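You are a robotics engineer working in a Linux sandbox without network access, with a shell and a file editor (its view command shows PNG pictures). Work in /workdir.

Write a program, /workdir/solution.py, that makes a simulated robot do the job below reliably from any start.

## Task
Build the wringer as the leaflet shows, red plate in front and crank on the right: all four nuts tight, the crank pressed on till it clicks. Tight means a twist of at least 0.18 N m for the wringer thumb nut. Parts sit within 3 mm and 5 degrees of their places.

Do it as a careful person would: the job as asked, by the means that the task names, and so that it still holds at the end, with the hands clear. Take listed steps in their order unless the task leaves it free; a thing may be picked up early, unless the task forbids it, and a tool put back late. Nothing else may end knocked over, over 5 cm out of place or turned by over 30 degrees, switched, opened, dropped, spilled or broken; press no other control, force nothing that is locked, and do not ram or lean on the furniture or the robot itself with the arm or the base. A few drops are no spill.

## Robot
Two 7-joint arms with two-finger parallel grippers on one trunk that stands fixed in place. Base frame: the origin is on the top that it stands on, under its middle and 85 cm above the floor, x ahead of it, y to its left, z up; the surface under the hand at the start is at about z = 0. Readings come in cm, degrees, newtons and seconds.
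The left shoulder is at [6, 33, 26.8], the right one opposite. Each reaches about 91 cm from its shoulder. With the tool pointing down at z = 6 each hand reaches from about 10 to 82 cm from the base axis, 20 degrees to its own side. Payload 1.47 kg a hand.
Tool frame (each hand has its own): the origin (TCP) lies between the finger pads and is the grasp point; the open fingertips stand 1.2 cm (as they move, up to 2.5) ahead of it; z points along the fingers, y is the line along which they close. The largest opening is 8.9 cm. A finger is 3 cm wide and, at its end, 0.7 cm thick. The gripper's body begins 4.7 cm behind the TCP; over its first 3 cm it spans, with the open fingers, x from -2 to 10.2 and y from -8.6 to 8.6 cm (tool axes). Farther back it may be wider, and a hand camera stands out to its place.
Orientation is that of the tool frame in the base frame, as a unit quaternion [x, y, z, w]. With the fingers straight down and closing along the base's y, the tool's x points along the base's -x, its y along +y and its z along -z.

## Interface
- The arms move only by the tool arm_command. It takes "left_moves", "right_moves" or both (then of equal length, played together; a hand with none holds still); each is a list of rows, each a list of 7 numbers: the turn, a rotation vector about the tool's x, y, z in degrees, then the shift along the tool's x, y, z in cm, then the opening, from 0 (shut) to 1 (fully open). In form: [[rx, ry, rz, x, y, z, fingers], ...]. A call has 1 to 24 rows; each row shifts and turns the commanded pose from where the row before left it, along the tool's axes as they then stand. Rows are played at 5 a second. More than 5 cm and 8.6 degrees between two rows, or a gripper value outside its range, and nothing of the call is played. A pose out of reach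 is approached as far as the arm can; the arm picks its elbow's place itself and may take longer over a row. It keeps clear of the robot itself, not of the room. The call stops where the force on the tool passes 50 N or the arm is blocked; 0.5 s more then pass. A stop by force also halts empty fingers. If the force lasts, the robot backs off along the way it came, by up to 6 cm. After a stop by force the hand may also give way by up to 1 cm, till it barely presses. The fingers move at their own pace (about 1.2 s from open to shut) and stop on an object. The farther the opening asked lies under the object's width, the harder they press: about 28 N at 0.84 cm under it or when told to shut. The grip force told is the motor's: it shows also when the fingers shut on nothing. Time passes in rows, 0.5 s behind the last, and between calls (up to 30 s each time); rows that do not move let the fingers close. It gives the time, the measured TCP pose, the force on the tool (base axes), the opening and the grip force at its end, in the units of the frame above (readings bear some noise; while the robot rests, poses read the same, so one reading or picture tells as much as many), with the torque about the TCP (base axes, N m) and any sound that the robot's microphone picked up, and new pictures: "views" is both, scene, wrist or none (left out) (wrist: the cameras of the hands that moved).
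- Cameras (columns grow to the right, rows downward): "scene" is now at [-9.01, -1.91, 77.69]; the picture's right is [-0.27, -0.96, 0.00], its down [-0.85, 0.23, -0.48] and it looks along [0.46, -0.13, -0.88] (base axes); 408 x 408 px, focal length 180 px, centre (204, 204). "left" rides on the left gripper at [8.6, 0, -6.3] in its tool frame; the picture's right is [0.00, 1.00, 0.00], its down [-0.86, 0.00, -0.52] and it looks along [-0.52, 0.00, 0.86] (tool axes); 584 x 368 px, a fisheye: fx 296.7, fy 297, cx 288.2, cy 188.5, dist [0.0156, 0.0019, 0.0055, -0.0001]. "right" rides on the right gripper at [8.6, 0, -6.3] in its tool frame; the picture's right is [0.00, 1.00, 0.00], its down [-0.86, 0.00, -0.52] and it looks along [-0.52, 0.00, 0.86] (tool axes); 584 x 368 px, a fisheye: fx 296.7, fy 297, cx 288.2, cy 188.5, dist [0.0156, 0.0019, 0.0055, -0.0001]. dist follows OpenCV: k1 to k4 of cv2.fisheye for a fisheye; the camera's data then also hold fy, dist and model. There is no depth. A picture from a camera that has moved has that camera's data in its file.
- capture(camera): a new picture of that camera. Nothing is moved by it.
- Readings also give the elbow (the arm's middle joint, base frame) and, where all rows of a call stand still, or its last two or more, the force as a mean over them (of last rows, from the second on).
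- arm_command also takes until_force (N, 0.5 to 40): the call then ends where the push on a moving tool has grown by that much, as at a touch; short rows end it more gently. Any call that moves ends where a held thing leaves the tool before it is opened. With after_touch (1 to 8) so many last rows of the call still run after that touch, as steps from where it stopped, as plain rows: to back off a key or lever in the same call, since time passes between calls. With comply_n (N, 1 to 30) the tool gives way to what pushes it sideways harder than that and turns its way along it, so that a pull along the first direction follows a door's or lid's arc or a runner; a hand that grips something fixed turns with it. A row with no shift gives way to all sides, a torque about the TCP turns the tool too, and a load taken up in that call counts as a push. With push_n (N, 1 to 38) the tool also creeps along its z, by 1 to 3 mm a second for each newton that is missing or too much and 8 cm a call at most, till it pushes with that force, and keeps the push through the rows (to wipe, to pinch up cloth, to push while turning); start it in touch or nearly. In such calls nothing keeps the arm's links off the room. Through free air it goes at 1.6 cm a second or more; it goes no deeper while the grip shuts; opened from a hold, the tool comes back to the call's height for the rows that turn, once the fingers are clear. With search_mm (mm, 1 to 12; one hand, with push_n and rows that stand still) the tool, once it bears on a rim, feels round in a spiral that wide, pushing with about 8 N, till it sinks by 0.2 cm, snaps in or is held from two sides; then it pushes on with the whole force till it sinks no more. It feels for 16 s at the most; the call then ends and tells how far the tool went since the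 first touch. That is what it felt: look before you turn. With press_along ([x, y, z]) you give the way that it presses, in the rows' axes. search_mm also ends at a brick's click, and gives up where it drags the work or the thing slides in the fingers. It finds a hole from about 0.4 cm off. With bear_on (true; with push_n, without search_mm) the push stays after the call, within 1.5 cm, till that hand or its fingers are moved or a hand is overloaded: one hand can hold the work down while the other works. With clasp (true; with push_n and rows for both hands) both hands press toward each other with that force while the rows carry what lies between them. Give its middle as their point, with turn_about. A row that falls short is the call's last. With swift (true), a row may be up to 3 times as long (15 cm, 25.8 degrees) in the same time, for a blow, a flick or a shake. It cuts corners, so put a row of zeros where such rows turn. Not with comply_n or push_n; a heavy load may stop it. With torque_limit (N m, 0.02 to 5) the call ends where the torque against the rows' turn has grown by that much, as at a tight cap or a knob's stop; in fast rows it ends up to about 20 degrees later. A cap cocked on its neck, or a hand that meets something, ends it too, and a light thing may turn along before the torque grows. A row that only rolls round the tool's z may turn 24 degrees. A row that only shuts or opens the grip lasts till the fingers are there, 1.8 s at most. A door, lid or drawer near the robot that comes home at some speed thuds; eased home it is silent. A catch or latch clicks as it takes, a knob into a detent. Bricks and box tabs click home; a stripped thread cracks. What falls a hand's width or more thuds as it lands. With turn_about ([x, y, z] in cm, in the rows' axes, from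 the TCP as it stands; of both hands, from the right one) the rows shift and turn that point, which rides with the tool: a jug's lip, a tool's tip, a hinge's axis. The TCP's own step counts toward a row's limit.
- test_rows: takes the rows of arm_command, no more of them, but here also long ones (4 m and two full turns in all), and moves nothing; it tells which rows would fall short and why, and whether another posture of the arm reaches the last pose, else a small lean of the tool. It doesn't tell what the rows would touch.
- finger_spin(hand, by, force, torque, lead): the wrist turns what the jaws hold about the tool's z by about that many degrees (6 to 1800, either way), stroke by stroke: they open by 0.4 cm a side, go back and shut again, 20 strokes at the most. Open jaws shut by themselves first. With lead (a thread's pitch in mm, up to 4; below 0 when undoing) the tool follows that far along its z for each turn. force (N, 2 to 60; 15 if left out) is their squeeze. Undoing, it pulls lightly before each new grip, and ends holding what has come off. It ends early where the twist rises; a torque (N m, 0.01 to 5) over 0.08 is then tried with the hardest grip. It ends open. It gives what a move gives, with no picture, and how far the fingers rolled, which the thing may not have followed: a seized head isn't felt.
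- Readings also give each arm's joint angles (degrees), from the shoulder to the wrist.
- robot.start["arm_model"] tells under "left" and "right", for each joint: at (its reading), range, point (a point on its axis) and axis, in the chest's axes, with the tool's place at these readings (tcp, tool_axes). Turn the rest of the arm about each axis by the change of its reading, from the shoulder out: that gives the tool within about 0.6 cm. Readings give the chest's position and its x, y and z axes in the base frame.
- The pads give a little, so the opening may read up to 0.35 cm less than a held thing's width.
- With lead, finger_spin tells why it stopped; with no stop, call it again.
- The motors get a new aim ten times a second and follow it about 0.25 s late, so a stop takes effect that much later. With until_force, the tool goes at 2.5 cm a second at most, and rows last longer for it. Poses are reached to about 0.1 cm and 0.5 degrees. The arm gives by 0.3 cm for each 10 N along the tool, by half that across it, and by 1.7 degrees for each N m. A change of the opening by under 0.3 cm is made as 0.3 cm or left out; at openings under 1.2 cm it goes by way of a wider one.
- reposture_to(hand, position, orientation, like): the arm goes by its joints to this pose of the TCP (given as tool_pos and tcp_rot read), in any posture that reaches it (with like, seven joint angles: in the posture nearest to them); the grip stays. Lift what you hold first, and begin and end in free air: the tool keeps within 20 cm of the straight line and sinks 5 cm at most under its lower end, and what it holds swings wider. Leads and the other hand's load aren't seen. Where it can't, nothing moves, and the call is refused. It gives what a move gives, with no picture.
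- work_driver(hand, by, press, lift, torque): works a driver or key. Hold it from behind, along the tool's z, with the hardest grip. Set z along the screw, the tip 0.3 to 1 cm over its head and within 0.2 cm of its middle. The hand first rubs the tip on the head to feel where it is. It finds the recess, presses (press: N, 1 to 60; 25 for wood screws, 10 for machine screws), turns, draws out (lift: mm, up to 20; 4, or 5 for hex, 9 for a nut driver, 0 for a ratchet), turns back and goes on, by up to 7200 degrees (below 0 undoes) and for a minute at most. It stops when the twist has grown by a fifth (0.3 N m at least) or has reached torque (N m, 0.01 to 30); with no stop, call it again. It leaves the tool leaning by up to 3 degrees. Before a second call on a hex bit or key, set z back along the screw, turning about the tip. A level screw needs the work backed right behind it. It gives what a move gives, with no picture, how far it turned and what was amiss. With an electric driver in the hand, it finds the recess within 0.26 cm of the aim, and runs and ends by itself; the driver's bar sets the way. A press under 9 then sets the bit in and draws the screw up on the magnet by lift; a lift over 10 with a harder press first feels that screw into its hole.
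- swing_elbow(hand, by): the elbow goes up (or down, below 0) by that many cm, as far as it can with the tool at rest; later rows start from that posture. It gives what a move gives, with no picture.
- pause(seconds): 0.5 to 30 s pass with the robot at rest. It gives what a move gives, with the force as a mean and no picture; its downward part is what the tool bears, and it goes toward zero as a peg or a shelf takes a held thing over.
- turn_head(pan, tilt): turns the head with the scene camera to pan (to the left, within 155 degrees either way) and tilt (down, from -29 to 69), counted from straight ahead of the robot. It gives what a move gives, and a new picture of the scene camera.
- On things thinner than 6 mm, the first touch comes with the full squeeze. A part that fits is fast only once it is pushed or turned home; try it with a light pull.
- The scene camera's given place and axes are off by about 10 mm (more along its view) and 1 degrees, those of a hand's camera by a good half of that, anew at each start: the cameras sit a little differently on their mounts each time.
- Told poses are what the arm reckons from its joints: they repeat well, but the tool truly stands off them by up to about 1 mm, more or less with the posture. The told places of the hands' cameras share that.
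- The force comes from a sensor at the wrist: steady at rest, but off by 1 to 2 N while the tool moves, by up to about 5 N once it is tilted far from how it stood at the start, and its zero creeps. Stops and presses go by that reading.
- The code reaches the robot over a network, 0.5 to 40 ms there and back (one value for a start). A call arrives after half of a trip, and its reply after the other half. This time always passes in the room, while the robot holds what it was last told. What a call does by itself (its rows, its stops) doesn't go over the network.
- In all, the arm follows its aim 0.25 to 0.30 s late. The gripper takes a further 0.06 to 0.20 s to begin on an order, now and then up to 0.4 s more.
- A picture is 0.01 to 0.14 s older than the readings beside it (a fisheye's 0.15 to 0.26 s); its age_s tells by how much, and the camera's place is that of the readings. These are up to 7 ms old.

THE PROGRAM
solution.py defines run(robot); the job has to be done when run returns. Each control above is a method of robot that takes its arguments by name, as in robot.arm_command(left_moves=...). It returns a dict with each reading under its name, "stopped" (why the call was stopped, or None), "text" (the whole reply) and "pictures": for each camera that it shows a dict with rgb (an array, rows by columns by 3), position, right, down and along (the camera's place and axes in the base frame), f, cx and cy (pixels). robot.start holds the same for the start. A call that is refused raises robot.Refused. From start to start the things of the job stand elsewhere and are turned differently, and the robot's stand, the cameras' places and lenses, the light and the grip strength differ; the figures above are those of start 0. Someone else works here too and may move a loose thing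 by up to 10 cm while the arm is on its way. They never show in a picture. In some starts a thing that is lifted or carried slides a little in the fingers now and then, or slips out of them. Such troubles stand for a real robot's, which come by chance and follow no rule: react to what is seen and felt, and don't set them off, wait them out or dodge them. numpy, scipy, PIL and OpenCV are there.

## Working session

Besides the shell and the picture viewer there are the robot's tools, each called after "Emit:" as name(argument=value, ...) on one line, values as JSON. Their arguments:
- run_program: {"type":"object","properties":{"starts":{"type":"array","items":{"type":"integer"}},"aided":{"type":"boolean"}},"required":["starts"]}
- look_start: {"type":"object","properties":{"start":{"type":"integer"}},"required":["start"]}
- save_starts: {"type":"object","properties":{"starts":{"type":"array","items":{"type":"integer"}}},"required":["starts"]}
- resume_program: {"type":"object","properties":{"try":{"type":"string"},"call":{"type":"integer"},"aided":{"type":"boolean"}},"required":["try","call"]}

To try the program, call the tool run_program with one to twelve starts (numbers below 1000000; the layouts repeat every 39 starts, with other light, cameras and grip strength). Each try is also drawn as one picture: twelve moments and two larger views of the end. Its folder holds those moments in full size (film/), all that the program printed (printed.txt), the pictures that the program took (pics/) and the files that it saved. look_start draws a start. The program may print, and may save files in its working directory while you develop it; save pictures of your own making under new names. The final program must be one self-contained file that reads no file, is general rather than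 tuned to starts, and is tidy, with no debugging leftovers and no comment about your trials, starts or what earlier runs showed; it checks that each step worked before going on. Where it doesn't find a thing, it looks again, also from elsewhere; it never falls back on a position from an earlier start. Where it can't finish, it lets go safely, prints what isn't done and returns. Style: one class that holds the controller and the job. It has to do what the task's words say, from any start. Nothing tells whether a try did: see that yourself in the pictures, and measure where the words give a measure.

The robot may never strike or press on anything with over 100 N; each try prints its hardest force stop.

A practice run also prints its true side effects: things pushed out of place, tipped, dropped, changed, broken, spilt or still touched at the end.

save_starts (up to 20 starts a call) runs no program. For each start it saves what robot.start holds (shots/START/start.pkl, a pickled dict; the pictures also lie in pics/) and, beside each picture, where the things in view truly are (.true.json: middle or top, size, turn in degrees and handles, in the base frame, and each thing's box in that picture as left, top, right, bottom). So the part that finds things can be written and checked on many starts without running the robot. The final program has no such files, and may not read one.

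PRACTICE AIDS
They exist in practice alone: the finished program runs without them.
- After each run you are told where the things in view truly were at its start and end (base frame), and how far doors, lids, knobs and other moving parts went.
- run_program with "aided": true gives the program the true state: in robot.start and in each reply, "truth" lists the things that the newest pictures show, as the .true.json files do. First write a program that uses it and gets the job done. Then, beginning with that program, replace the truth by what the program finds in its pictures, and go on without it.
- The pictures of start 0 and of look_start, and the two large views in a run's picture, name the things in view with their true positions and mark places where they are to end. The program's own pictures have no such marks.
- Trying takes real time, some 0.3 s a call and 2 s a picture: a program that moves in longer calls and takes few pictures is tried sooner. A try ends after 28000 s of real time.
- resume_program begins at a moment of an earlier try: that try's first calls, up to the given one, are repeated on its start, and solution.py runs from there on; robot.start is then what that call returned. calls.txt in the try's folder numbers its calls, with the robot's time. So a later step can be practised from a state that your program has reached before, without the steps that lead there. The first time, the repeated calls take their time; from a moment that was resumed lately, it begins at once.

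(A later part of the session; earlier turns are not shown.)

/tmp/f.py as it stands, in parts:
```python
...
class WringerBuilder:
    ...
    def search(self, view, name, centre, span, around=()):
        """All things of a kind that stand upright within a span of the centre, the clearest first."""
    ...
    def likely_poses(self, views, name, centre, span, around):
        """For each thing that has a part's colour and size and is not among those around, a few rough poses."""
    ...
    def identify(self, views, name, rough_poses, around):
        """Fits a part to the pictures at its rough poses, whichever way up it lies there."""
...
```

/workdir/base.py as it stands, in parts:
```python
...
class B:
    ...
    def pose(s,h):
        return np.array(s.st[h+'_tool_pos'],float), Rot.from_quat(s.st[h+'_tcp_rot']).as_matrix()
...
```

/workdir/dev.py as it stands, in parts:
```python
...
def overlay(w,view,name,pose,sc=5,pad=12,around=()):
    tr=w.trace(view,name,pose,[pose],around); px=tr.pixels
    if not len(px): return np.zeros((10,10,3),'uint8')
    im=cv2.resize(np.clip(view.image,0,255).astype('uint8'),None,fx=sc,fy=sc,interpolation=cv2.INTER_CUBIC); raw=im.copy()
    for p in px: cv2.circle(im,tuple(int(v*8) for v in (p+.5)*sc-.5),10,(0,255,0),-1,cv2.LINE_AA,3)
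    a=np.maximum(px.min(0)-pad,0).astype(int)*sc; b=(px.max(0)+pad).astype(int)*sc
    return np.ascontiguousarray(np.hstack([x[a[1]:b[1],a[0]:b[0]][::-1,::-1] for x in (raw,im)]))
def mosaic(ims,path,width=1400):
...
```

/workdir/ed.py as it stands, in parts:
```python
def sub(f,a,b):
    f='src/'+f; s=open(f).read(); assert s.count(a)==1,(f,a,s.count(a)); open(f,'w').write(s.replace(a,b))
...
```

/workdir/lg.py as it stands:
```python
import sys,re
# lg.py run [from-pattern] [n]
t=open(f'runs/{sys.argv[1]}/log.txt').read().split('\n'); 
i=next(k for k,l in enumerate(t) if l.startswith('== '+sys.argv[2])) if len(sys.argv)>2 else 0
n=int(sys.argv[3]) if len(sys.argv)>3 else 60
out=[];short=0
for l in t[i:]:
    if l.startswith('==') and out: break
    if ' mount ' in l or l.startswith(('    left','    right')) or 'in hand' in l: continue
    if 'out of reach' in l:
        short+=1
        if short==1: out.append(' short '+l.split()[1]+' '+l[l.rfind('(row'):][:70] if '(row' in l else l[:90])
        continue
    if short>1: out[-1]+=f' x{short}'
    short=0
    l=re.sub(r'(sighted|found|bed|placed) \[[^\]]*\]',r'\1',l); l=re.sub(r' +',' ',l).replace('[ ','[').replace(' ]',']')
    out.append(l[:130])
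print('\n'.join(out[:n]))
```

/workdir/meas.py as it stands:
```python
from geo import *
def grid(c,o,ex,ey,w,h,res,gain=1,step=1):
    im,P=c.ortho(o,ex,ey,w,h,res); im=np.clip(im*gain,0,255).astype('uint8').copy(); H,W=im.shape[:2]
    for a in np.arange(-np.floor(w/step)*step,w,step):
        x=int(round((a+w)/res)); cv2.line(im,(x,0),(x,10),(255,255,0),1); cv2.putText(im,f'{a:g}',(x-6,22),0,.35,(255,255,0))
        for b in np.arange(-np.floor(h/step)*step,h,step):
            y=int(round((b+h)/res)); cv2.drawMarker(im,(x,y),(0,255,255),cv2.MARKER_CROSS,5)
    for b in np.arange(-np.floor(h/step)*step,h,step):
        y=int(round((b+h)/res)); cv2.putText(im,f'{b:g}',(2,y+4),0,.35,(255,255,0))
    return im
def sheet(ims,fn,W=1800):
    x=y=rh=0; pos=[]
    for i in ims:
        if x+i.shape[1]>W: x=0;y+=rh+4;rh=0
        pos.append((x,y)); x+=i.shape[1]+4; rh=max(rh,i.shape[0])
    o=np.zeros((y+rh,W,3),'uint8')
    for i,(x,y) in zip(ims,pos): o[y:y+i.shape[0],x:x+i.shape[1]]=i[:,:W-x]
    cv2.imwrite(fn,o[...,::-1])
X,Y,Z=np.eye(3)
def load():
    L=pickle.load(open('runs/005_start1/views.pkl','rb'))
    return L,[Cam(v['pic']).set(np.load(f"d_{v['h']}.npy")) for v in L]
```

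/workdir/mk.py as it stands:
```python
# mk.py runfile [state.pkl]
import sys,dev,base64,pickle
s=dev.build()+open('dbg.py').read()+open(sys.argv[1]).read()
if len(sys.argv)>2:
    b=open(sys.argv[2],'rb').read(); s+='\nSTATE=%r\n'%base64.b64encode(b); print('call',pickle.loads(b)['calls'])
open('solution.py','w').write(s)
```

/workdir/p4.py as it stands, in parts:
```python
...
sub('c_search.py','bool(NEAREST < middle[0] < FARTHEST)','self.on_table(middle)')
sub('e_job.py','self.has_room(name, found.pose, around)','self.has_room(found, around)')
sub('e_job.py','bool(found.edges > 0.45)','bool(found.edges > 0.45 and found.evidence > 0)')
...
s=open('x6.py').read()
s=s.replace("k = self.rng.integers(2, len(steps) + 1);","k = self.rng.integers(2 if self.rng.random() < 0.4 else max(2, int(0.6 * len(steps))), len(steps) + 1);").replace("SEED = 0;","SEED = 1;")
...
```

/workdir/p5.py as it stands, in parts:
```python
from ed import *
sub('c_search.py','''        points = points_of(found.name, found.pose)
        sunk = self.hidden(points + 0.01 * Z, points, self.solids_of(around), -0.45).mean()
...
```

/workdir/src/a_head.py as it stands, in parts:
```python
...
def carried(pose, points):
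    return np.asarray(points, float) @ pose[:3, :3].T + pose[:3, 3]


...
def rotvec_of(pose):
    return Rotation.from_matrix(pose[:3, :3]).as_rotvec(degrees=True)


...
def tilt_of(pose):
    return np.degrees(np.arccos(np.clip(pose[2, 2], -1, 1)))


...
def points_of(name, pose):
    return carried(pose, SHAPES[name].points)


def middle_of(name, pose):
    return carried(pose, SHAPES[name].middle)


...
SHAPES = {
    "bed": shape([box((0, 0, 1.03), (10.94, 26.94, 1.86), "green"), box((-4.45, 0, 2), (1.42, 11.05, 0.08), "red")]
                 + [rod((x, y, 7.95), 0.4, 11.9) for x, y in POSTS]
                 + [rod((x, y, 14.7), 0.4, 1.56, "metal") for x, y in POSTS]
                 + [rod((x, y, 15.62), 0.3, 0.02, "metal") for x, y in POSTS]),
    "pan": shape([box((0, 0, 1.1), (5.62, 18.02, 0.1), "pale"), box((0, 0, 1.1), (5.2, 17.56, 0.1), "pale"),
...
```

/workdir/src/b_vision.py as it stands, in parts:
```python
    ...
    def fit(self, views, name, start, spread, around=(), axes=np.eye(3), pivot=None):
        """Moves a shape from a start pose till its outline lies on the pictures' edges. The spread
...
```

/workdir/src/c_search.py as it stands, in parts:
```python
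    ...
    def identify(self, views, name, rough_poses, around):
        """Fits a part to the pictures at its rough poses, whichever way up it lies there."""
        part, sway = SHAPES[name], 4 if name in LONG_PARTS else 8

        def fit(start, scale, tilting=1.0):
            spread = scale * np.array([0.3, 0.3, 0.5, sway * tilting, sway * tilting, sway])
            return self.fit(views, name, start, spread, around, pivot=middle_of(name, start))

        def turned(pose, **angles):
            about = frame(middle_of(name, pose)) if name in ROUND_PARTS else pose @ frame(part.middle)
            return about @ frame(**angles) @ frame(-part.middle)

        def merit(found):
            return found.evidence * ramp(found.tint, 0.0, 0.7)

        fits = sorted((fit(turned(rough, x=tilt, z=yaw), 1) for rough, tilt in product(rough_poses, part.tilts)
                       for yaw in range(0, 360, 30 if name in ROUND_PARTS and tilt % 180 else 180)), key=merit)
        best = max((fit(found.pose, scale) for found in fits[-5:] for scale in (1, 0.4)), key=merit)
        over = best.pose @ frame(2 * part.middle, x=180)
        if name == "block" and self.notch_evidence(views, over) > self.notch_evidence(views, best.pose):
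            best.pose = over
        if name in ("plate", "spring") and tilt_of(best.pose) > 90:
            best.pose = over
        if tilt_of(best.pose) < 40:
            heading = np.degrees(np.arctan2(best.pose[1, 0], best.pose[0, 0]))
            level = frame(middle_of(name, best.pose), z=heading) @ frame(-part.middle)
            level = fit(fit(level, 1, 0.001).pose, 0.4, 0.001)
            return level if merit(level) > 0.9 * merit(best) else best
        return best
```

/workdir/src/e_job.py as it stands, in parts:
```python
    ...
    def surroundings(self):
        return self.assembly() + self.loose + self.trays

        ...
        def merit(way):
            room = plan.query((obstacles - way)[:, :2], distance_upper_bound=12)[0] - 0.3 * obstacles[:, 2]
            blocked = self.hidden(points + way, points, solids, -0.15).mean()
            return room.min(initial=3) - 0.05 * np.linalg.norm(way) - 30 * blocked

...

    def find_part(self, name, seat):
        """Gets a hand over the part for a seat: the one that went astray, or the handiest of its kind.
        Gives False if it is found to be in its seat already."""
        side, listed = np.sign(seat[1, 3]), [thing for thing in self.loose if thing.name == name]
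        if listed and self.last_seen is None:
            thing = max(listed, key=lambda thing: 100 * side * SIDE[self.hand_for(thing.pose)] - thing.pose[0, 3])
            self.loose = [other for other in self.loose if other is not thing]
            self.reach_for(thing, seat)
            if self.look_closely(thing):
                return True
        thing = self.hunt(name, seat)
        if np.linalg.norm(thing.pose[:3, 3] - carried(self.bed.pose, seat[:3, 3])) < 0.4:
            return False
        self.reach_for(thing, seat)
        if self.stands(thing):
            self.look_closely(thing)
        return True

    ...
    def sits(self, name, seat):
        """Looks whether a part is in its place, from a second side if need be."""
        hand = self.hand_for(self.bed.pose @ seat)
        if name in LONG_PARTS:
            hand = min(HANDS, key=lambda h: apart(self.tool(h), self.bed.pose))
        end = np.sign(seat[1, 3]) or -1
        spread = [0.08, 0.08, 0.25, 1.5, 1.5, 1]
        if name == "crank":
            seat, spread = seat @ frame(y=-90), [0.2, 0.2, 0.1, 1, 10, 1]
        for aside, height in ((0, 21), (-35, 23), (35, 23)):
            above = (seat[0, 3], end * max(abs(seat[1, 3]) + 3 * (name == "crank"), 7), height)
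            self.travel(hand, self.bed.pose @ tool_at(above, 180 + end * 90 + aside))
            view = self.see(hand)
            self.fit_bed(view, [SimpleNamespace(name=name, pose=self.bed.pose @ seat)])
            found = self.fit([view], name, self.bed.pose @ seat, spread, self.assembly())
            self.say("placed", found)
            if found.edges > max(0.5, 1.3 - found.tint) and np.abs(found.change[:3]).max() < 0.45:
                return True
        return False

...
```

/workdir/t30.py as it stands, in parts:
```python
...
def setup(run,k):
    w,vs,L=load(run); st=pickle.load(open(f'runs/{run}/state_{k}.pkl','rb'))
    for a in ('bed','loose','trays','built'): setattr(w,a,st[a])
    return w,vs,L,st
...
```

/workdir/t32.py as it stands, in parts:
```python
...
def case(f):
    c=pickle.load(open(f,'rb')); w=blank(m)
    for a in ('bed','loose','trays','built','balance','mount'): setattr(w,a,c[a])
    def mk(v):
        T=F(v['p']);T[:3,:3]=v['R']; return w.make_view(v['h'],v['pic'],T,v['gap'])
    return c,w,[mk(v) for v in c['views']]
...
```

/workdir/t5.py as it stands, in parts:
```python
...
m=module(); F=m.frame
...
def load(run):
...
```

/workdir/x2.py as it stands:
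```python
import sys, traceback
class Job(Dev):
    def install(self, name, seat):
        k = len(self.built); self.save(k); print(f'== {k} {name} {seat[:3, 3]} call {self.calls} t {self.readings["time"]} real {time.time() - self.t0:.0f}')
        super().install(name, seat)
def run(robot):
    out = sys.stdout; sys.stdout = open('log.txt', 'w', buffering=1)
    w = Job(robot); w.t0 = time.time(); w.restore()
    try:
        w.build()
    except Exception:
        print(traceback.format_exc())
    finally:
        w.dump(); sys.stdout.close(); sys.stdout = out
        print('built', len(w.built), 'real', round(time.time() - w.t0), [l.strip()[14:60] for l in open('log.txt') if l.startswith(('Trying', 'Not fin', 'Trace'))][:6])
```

```bash
cd /workdir && cat > t36.py <<'EOF'
from t30 import *
w,vs,L,st=setup('024_start80',8); name='plate'; around=w.surroundings()
around=[t for t in around if t.name!='plate' or t.pose[1,3]>-40]
ims=[]
for v,at in ((111,(42.6,-4.7,0.4)),(124,(45.4,-4.7,0.4))):
    views=vs[v:v+3]
    g=w.likely_poses(views,name,np.array(at),3,around)[0]; x=w.identify(views,name,g,around)
    print(x.evidence,x.edges,m.middle_of(name,x.pose),m.tilt_of(x.pose),m.rotvec_of(x.pose))
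    heading=np.degrees(np.arctan2(x.pose[1,0],x.pose[0,0])); part=m.SHAPES[name]
    lv=F(m.middle_of(name,x.pose),z=heading)@F(-part.middle)
    for sc in (1,0.4):
        y=w.fit(views,name,lv,sc*np.array([.3,.3,.5,.008,.008,8]),around,pivot=m.middle_of(name,lv)); lv=y.pose
        print('  level',y.evidence,y.edges,m.middle_of(name,y.pose))
    if v==111: ims+=[overlay(w,z,name,x.pose,1,8) for z in views]+[overlay(w,z,name,y.pose,1,8) for z in views]
mosaic(ims,'v/a.png',1300)
EOF
python t36.py; grep -n "def overlay" -A16 dev.py
```

```text
200.39551 0.9652426013287103 [42.642 -4.664  0.391] 7.63079687526602 [ -0.049  11.932 178.919]
  level 162.68771 0.9314266039318518 [42.638 -4.612  0.4  ]
  level 163.67169 0.9314238202620742 [42.638 -4.612  0.4  ]
200.6859 0.956149547869582 [45.435 -4.749  0.386] 7.800535291484279 [ -0.786  12.208 179.433]
  level 158.25844 0.9214327990075103 [45.433 -4.692  0.399]
  level 158.25165 0.9214324148141266 [45.433 -4.692  0.398]
29:def overlay(w,view,name,pose,sc=5,pad=12,around=()):
30-    tr=w.trace(view,name,pose,[pose],around); px=tr.pixels
31-    if not len(px): return np.zeros((10,10,3),'uint8')
32-    im=cv2.resize(np.clip(view.image,0,255).astype('uint8'),None,fx=sc,fy=sc,interpolation=cv2.INTER_CUBIC); raw=im.copy()
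33-    for p in px: cv2.circle(im,tuple(int(v*8) for v in (p+.5)*sc-.5),10,(0,255,0),-1,cv2.LINE_AA,3)
34-    a=np.maximum(px.min(0)-pad,0).astype(int)*sc; b=(px.max(0)+pad).astype(int)*sc
35-    return np.ascontiguousarray(np.hstack([x[a[1]:b[1],a[0]:b[0]][::-1,::-1] for x in (raw,im)]))
36-def mosaic(ims,path,width=1400):
37-    rows=[[]]
38-    for i in ims:
39-        if sum(x.shape[1]+4 for x in rows[-1])+i.shape[1]>width and rows[-1]: rows.append([])
40-        rows[-1].append(i)
41-    H=sum(max(x.shape[0] for x in r)+4 for r in rows); o=np.zeros((H,max(width,max(i.shape[1] for i in ims)),3),'uint8'); y=0
42-    for r in rows:
43-        x=0
44-        for i in r: o[y:y+i.shape[0],x:x+i.shape[1]]=i; x+=i.shape[1]+4
45-        y+=max(i.shape[0] for i in r)+4
```

View /workdir/v/a.png

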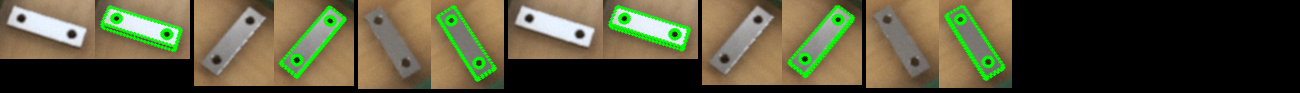

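```bash
cd /workdir && cat > t37.py <<'EOF'
from t32 import *
fs=sorted(glob.glob('hs/*.pkl')); i,n=map(int,sys.argv[1:3])
for f in fs[i::n]:
    c=pickle.load(open(f,'rb'))
    if m.tilt_of(c['pose'])>30: continue
    c,w,views=case(f); name=c['name']; around=w.surroundings(); part=m.SHAPES[name]; sway=4 if name in m.LONG_PARTS else 8
    def fit(start,scale,tilting=1.0): return w.fit(views,name,start,scale*np.array([.3,.3,.5,sway*tilting,sway*tilting,sway]),around,pivot=m.middle_of(name,start))
    best=max((fit(fit(c['pose'],1).pose,s) for s in (1,.4)),key=lambda x:x.evidence)
    heading=np.degrees(np.arctan2(best.pose[1,0],best.pose[0,0])); lv=F(m.middle_of(name,best.pose),z=heading)@F(-part.middle)
    lv=fit(fit(lv,1,.001).pose,.4,.001)
    r=lv.evidence/max(best.evidence,1)
    if r<0.95: print(f[3:-4],f'tilt {m.tilt_of(best.pose):.0f} ratio {r:.2f} e {lv.edges:.2f}/{best.edges:.2f} low {m.points_of(name,lv.pose)[:,2].min():.2f}/{m.points_of(name,best.pose)[:,2].min():.2f}',flush=True)
EOF
(python t37.py 0 2 > o1.txt &  python t37.py 1 2 > o2.txt; wait); cat o1.txt o2.txt | sort -k5 -n
```

```text
pan_023_start72_50 tilt 24 ratio 0.07 e 0.46/0.80 low 3.17/0.27
pan_023_start72_56 tilt 23 ratio 0.12 e 0.48/0.75 low 3.01/0.20
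crank_021_start53_195 tilt 26 ratio 0.17 e 0.50/0.72 low 0.73/0.13
pan_023_start72_68 tilt 19 ratio 0.19 e 0.52/0.74 low 2.01/0.24
plate_023_start66_105 tilt 19 ratio 0.20 e 0.56/0.90 low 0.52/-0.02
plate_023_start66_111 tilt 20 ratio 0.24 e 0.56/0.96 low 0.50/-0.00
plate_022_start56_33 tilt 23 ratio 0.26 e 0.63/0.97 low 1.36/-0.08
crank_022_start62_30 tilt 18 ratio 0.49 e 0.63/0.83 low 0.18/0.11
pan_022_start56_199 tilt 2 ratio 0.49 e 0.34/0.34 low 0.98/0.95
crank_021_start60_261 tilt 6 ratio 0.55 e 0.53/0.59 low 3.40/3.29
plate_021_start54_79 tilt 12 ratio 0.56 e 0.79/0.96 low 0.89/0.40
black_021_start52_43 tilt 2 ratio 0.65 e 0.65/0.84 low 0.81/0.33
pan_023_start72_74 tilt 15 ratio 0.67 e 0.75/0.86 low 0.19/0.05
crank_021_start53_198 tilt 3 ratio 0.80 e 0.80/0.84 low 0.12/0.04
cream_021_start55_87 tilt 1 ratio 0.80 e 0.77/0.86 low 0.92/0.69
crank_022_start62_33 tilt 3 ratio 0.83 e 0.81/0.85 low 0.14/0.07
crank_022_start62_36 tilt 3 ratio 0.87 e 0.80/0.83 low 0.13/0.06
crank_021_start55_201 tilt 3 ratio 0.88 e 0.81/0.81 low 0.05/0.05
plate_022_start54_44 tilt 3 ratio 0.90 e 0.95/0.98 low -0.02/-0.08
crank_021_start53_201 tilt 3 ratio 0.91 e 0.83/0.85 low -0.00/-0.09
block_023_start72_151 tilt 2 ratio 0.92 e 0.94/0.95 low 3.39/3.35
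sprin_021_start60_127 tilt 1 ratio 0.92 e 0.85/0.86 low 0.20/0.18
crank_021_start63_203 tilt 1 ratio 0.93 e 0.87/0.89 low 0.47/0.46
nut_022_start57_36 tilt 2 ratio 0.93 e 0.97/0.98 low 0.09/0.07
pan_023_start72_30 tilt 1 ratio 0.93 e 0.86/0.84 low 0.37/0.29
crank_021_start55_197 tilt 1 ratio 0.94 e 0.81/0.83 low 0.48/0.46
crank_021_start58_142 tilt 1 ratio 0.94 e 0.88/0.88 low 0.39/0.39
pan_022_start56_317 tilt 2 ratio 0.94 e 0.78/0.80 low -0.11/-0.21
pan_023_start66_46 tilt 1 ratio 0.94 e 0.81/0.82 low -0.06/-0.14
sprin_021_start54_105 tilt 2 ratio 0.94 e 0.90/0.90 low 0.15/0.11
crank_022_start52_38 tilt 1 ratio 0.95 e 0.77/0.81 low 0.13/0.10
cream_023_start64_69 tilt 0 ratio 0.95 e 0.73/0.74 low 0.12/0.06
```

```bash
cd /workdir && python lg.py 024_start80 "0 pan" 40; python lg.py 024_start78 "0 pan" 60; grep -h "placed" runs/02[1-4]_*/log.txt | wc -l
```

```text
== 0 pan [0. 0. 2.08] call 70 t 183.3 real 573
 [70|v22] grip right True 5.6 0 [44.04 -42.84 3.12] 179.7 179.96 0.3 
 [73|v23] found e0.82 h0.00 t1.00 s1.00 [0. 0.09 -0.01]
 [81|v23] gripped right 5.6 [-0. 0.04 0.02] [-0.5 -0.1 0.1]
 [86|v25] bed e0.87 h0.00 t0.67 s0.64
 [stop] 89 stopped in row 6 (right hand): the held thing left the tool
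Trying again: the pan slipped out of the fingers.
 [94|v27] bed e0.78 h0.00 t0.48 s0.88
 [94|v27] placed e0.75 h0.00 t1.00 s1.00
 [97|v28] bed e0.82 h0.00 t0.25 s0.75
 [97|v28] placed e0.70 h0.00 t1.00 s0.89
== 0 pan [0. 0. 2.08] call 70 t 181.4 real 528
 [70|v22] grip right True 5.6 0 [42.27 -47.31 3.12] 179.07 179.94 0.3 
 [73|v23] found e0.96 h0.00 t1.00 s1.00 [0.07 -0.1 -0.01]
 [81|v23] gripped right 5.6 [-0.03 -0.02 -0.06] [-0.3 0.1 0.]
 [text] 86 heard: thud
dropped pan 16 18 [38.93 -18.55 21.25] call 87
Trying again: test drop.
 [108|v31] sighted e0.94 h0.00 t0.99 s1.00 598.63 [39.9 -22.61 1.04] 0.0
 [108|v31] grip right False 0 0 [39.8 -22.75 3.96] 235.39 152.0 1.0 [5.97 0.56 0.]
 [111|v32] found e0.97 h0.00 t1.00 s0.57 [-0.05 0.06 0.01]
 [116|v32] pressing [0.07 0.09 -0.74] [-1.4 -0.3 5.6]
 [117|v32] dragged [6.04 0.5 0.] [-0.3 0.7 3.2]
 [128|v35] sighted e0.92 h0.00 t0.98 s1.00 606.31 [45.6 -22.2 1.07] 0.0
 [128|v35] grip right True 5.6 0 [45.45 -21.21 2.69] 278.95 180.0 1.0 
 [131|v36] found e0.97 h0.00 t1.00 s1.00 [-0.03 0.03 0.]
 [139|v36] gripped right 5.6 [-0.02 0.01 0.05] [-0.3 -0.2 0.7]
 [145|v38] bed e0.92 h0.00 t0.89 s0.55
 [stop] 147 stopped in row 9 (right hand): the held thing left the tool
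 [text] 147 heard: thud
Trying again: the pan slipped out of the fingers.
 [152|v40] bed e0.87 h0.00 t0.49 s0.79
 [152|v40] placed e0.89 h0.00 t1.00 s0.98
530
```

```bash
cd /workdir && cat > t38.py <<'EOF'
import glob,re,numpy as np,collections
D=collections.defaultdict(list)
for f in sorted(glob.glob('runs/0[12][0-9]_*/log.txt')):
    if int(f[5:8])<18: continue
    name=None
    for l in open(f):
        if l.startswith('=='): name=l.split()[2]
        k=re.search(r'placed \[([^\]]*)\] e([\d.]+) h([\d.]+) t([\d.]+) s([\d.]+)',l)
        if k:
            c=np.array(k[1].split(),float); e,h,t,s=map(float,k.groups()[1:])
            if e>max(.5,1.3-t) and np.abs(c[:3]).max()<.45: D[name].append((f[5:-8],c,e,t,s))
for n,v in D.items():
    C=np.array([x[1] for x in v]); print(n,len(v),'median',np.median(C,0).round(2),'p95',np.percentile(np.abs(C),95,axis=0).round(2),'e p5',np.percentile([x[2] for x in v],5))
    for x in v:
        if np.abs(x[1][:3]).max()>0.2 or np.abs(x[1][3:]).max()>2: print('    ',x[0],x[1],x[2:])
EOF
python t38.py
```

```text
pan 42 median [ 0.01  0.01  0.01  0.14 -0.02  0.03] p95 [0.11 0.15 0.31 0.91 0.69 0.63] e p5 0.547
     021_start55 [-0.02  0.17 -0.31  0.41 -0.19 -0.56] (0.54, 1.0, 1.0)
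     023_start72 [ 0.08  0.1  -0.21 -0.59 -0.21  0.44] (0.51, 0.99, 0.99)
     024_start78 [ 0.36 -0.23  0.33 -0.44  0.69  2.57] (0.89, 1.0, 0.98)
     024_start80 [-0.41  0.    0.05  0.18 -2.59  0.73] (0.7, 1.0, 0.89)
     024_start82 [ 0.02  0.09 -0.35  0.18 -0.53  0.3 ] (0.54, 1.0, 1.0)
     024_start85 [0.05 0.14 0.25 1.1  0.3  0.35] (0.81, 1.0, 1.0)
block 161 median [ 0.    0.02  0.02 -0.14 -0.05  0.01] p95 [0.07 0.09 0.12 1.33 0.74 1.07] e p5 0.88
     018_start43 [-0.05  0.04  0.15 -2.06 -0.16  0.03] (0.93, 0.94, 0.89)
black 40 median [ 0.    0.   -0.16  0.34  0.   -0.12] p95 [0.1  0.1  0.3  0.72 0.06 0.52] e p5 0.719
     018_start45 [ 0.07  0.06 -0.26  0.57  0.02 -0.04] (0.8, 0.78, 0.87)
     018_start47 [ 0.06  0.02 -0.3   0.77 -0.   -0.1 ] (0.77, 0.87, 0.86)
     021_start52 [ 0.01  0.08 -0.22  0.49  0.01 -0.04] (0.77, 0.94, 0.88)
     021_start53 [-0.   -0.03 -0.23  0.42  0.   -0.11] (0.89, 0.92, 0.85)
     021_start55 [ 0.05  0.09 -0.21  0.31  0.   -0.35] (0.87, 1.0, 0.88)
     023_start64 [ 0.02  0.04 -0.22  0.46 -0.02 -0.12] (0.77, 1.0, 0.87)
     023_start65 [-0.02  0.04 -0.33  0.72  0.07 -0.77] (0.74, 0.95, 0.86)
     023_start69 [-0.03  0.05 -0.22  0.32  0.03  0.06] (0.88, 0.95, 0.88)
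     023_start71 [-0.07  0.09 -0.3   0.77 -0.01 -0.02] (0.82, 0.98, 0.89)
     024_start80 [ 0.01 -0.   -0.21  0.28 -0.    0.02] (0.83, 0.93, 0.86)
     024_start84 [-0.05 -0.02 -0.22  0.72  0.03 -0.25] (0.87, 0.99, 0.87)
     024_start86 [ 0.    0.1  -0.23  0.28  0.   -0.31] (0.87, 0.99, 0.9)
     024_start87 [-0.09  0.04 -0.31  0.59  0.   -0.24] (0.85, 0.98, 0.88)
cream 37 median [ 0.05  0.   -0.07 -0.08  0.    0.02] p95 [0.13 0.09 0.18 0.64 0.05 0.41] e p5 0.67
     021_start54 [ 0.34  0.   -0.18 -0.43  0.01 -1.27] (0.79, 1.0, 0.89)
     024_start86 [ 0.09  0.07 -0.23  0.34 -0.   -0.07] (0.79, 1.0, 0.9)
plate 71 median [ 0.03  0.03  0.03 -0.8   0.06  0.04] p95 [0.1  0.12 0.16 2.37 0.9  0.83] e p5 0.905
     018_start42 [ 0.01  0.08  0.11 -2.46 -0.02 -0.24] (0.96, 1.0, 0.89)
     018_start43 [ 0.    0.1   0.09 -2.27 -0.12 -0.28] (0.96, 1.0, 0.89)
     018_start48 [-0.03  0.02  0.15 -2.49 -0.32 -0.52] (0.93, 1.0, 0.89)
     021_start52 [-0.03  0.16 -0.14 -1.99 -2.31 -1.55] (0.96, 1.0, 0.87)
     021_start54 [ 0.03  0.04 -0.37 -1.72 -2.28 -1.83] (0.9, 1.0, 0.83)
     021_start57 [ 0.08  0.09  0.21 -3.88  0.73 -0.22] (0.93, 1.0, 0.88)
     021_start62 [ 0.08  0.09  0.05 -2.11 -0.13 -0.47] (0.98, 1.0, 0.88)
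     023_start75 [-0.06  0.17  0.13 -2.82  0.47  0.36] (0.95, 1.0, 0.88)
     024_start85 [-0.04 -0.04  0.21  0.33  0.06 -0.16] (0.97, 0.98, 0.89)
spring 134 median [ 0.01  0.01 -0.1   0.28  0.04  0.  ] p95 [0.06 0.06 0.26 1.96 0.98 0.  ] e p5 0.67
     018_start42 [-0.03  0.05 -0.26 -0.99 -1.07 -0.  ] (0.77, 1.0, 0.66)
     018_start43 [-0.01  0.04 -0.21 -0.65 -0.01  0.  ] (0.68, 1.0, 0.68)
     018_start43 [ 0.01  0.06 -0.21 -0.7  -0.22  0.  ] (0.68, 1.0, 0.68)
     018_start48 [ 0.02  0.05 -0.24 -0.74  0.25  0.  ] (0.58, 1.0, 0.69)
     018_start49 [-0.01  0.05 -0.24 -0.66 -0.43  0.  ] (0.74, 1.0, 0.67)
     018_start50 [-0.   -0.04 -0.21  0.67 -0.09 -0.  ] (0.79, 1.0, 0.68)
     021_start52 [ 0.04 -0.01 -0.06  2.04 -0.2   0.  ] (0.82, 0.99, 0.88)
     021_start52 [-0.02  0.09 -0.4  -1.28 -0.36 -0.  ] (0.69, 1.0, 0.65)
     021_start52 [-0.05  0.06 -0.22 -0.8  -0.59 -0.  ] (0.67, 1.0, 0.68)
     021_start53 [-0.02  0.08 -0.25 -1.07 -0.03  0.  ] (0.81, 1.0, 0.67)
     021_start53 [-0.01  0.06 -0.27 -0.97 -0.62 -0.  ] (0.72, 1.0, 0.67)
     021_start60 [-0.06  0.08 -0.24 -1.   -0.63  0.  ] (0.76, 1.0, 0.67)
     021_start60 [-0.03  0.11 -0.34 -1.33 -0.25  0.  ] (0.72, 1.0, 0.66)
     021_start62 [ 0.06  0.06 -0.26 -0.82 -0.25  0.  ] (0.73, 1.0, 0.68)
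     021_start63 [ 0.07  0.06 -0.28 -0.77  0.03 -0.  ] (0.71, 1.0, 0.7)
     023_start67 [-0.02  0.05 -0.22 -0.83 -0.11  0.  ] (0.78, 1.0, 0.68)
     023_start68 [ 0.03  0.06 -0.27 -0.9   0.57  0.  ] (0.7, 1.0, 0.7)
     023_start74 [ 0.02  0.05 -0.21 -0.6   0.39  0.  ] (0.75, 1.0, 0.68)
     023_start75 [ 0.01  0.07 -0.23 -1.08 -0.8   0.  ] (0.8, 1.0, 0.68)
     024_start77 [ 0.05  0.01 -0.16 -2.04 -0.2   0.  ] (0.69, 1.0, 0.87)
     024_start78 [ 0.05  0.05 -0.25 -0.67  0.13  0.  ] (0.7, 1.0, 0.67)
     024_start82 [ 0.04 -0.02 -0.1   2.18 -0.31 -0.  ] (0.78, 0.99, 0.88)
     024_start82 [-0.01  0.04 -0.21 -0.67 -0.3   0.  ] (0.69, 1.0, 0.68)
     024_start82 [-0.02  0.06 -0.26 -1.04 -1.63 -0.  ] (0.83, 1.0, 0.68)
     024_start85 [-0.03 -0.   -0.02 -2.41 -0.86  0.  ] (0.77, 1.0, 0.87)
     024_start86 [-0.06 -0.05 -0.24  0.77 -0.02 -0.  ] (0.76, 0.99, 0.67)
     024_start87 [ 0.    0.03 -0.22 -0.5  -0.15  0.  ] (0.67, 1.0, 0.68)
bridge 29 median [-0.02 -0.07  0.03  0.    0.21  0.11] p95 [0.09 0.14 0.13 0.69 1.14 0.48] e p5 0.746
nut 35 median [ 0.    0.03  0.02 -0.44 -0.07  0.  ] p95 [0.04 0.07 0.09 1.58 1.01 0.  ] e p5 0.594
crank 8 median [-0.02 -0.04  0.03 -0.02 -0.18 -0.28] p95 [0.07 0.08 0.06 0.3  2.63 0.92] e p5 0.5775
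     018_start44 [ 0.02 -0.07  0.05  0.05  2.83  0.22] (0.61, 0.79, 1.0)
     018_start50 [-0.04  0.02  0.03 -0.1  -2.25 -1.06] (0.56, 0.8, 1.0)
```

```bash
cd /workdir && cat ed.py && python - <<'EOF'
from ed import *
import glob
sub('c_search','return level if merit(level) > 0.9 * merit(best) else best','return level if level.edges > best.edges - 0.06 else best')
sub('e_job','''        if np.linalg.norm(thing.pose[:3, 3] - carried(self.bed.pose, seat[:3, 3])) < 0.4:
            return False''','''        if self.in_seat(thing, seat):
            return False''')
sub('e_job','''    def find_part(self, name, seat):''','''    def in_seat(self, thing, seat):
        """Whether a part is where it belongs. The pan has to be nearer, as no posts guide it."""
        off = thing.pose[:3, 3] - carried(self.bed.pose, seat[:3, 3])
        return np.hypot(*off[:2]) < (0.25 if thing.name == "pan" else 0.42) and abs(off[2]) < 0.45

    def find_part(self, name, seat):''')
sub('e_job','and np.abs(found.change[:3]).max() < 0.45:','and self.in_seat(found, seat):')
EOF
diff -r src src_old6; python mk.py x2.py
```

```text
def sub(f,a,b):
    f='src/'+f; s=open(f).read(); assert s.count(a)==1,(f,a,s.count(a)); open(f,'w').write(s.replace(a,b))
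def cut(f,a,b,new):
    f='src/'+f; s=open(f).read(); i=s.index(a); j=s.index(b,i) if b else len(s); open(f,'w').write(s[:i]+new+s[j:])
Traceback (most recent call last):
  File "<stdin>", line 3, in <module>
  File "/workdir/ed.py", line 2, in sub
    f='src/'+f; s=open(f).read(); assert s.count(a)==1,(f,a,s.count(a)); open(f,'w').write(s.replace(a,b))
                  ~~~~^^^
FileNotFoundError: [Errno 2] No such file or directory: 'src/c_search'
```

```bash
cd /workdir && python - <<'EOF'
from ed import *
sub('c_search.py','return level if merit(level) > 0.9 * merit(best) else best','return level if level.edges > best.edges - 0.06 else best')
sub('e_job.py','''        if np.linalg.norm(thing.pose[:3, 3] - carried(self.bed.pose, seat[:3, 3])) < 0.4:
            return False''','''        if self.in_seat(thing, seat):
            return False''')
sub('e_job.py','''    def find_part(self, name, seat):''','''    def in_seat(self, thing, seat):
        """Whether a part is where it belongs. The pan has to be nearer, as no posts guide it."""
        off = thing.pose[:3, 3] - carried(self.bed.pose, seat[:3, 3])
        return np.hypot(*off[:2]) < (0.25 if thing.name == "pan" else 0.42) and abs(off[2]) < 0.45

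    def find_part(self, name, seat):''')
sub('e_job.py','and np.abs(found.change[:3]).max() < 0.45:','and self.in_seat(found, seat):')
EOF
diff -r src src_old6; python mk.py x2.py
```

```text
diff -r src/c_search.py src_old6/c_search.py
209c209
<             return level if level.edges > best.edges - 0.06 else best
---
>             return level if merit(level) > 0.9 * merit(best) else best
diff -r src/e_job.py src_old6/e_job.py
181,185d180
<     def in_seat(self, thing, seat):
<         """Whether a part is where it belongs. The pan has to be nearer, as no posts guide it."""
<         off = thing.pose[:3, 3] - carried(self.bed.pose, seat[:3, 3])
<         return np.hypot(*off[:2]) < (0.25 if thing.name == "pan" else 0.42) and abs(off[2]) < 0.45
< 
197c192
<         if self.in_seat(thing, seat):
---
>         if np.linalg.norm(thing.pose[:3, 3] - carried(self.bed.pose, seat[:3, 3])) < 0.4:
484c479
<             if found.edges > max(0.5, 1.3 - found.tint) and self.in_seat(found, seat):
---
>             if found.edges > max(0.5, 1.3 - found.tint) and np.abs(found.change[:3]).max() < 0.45:
```

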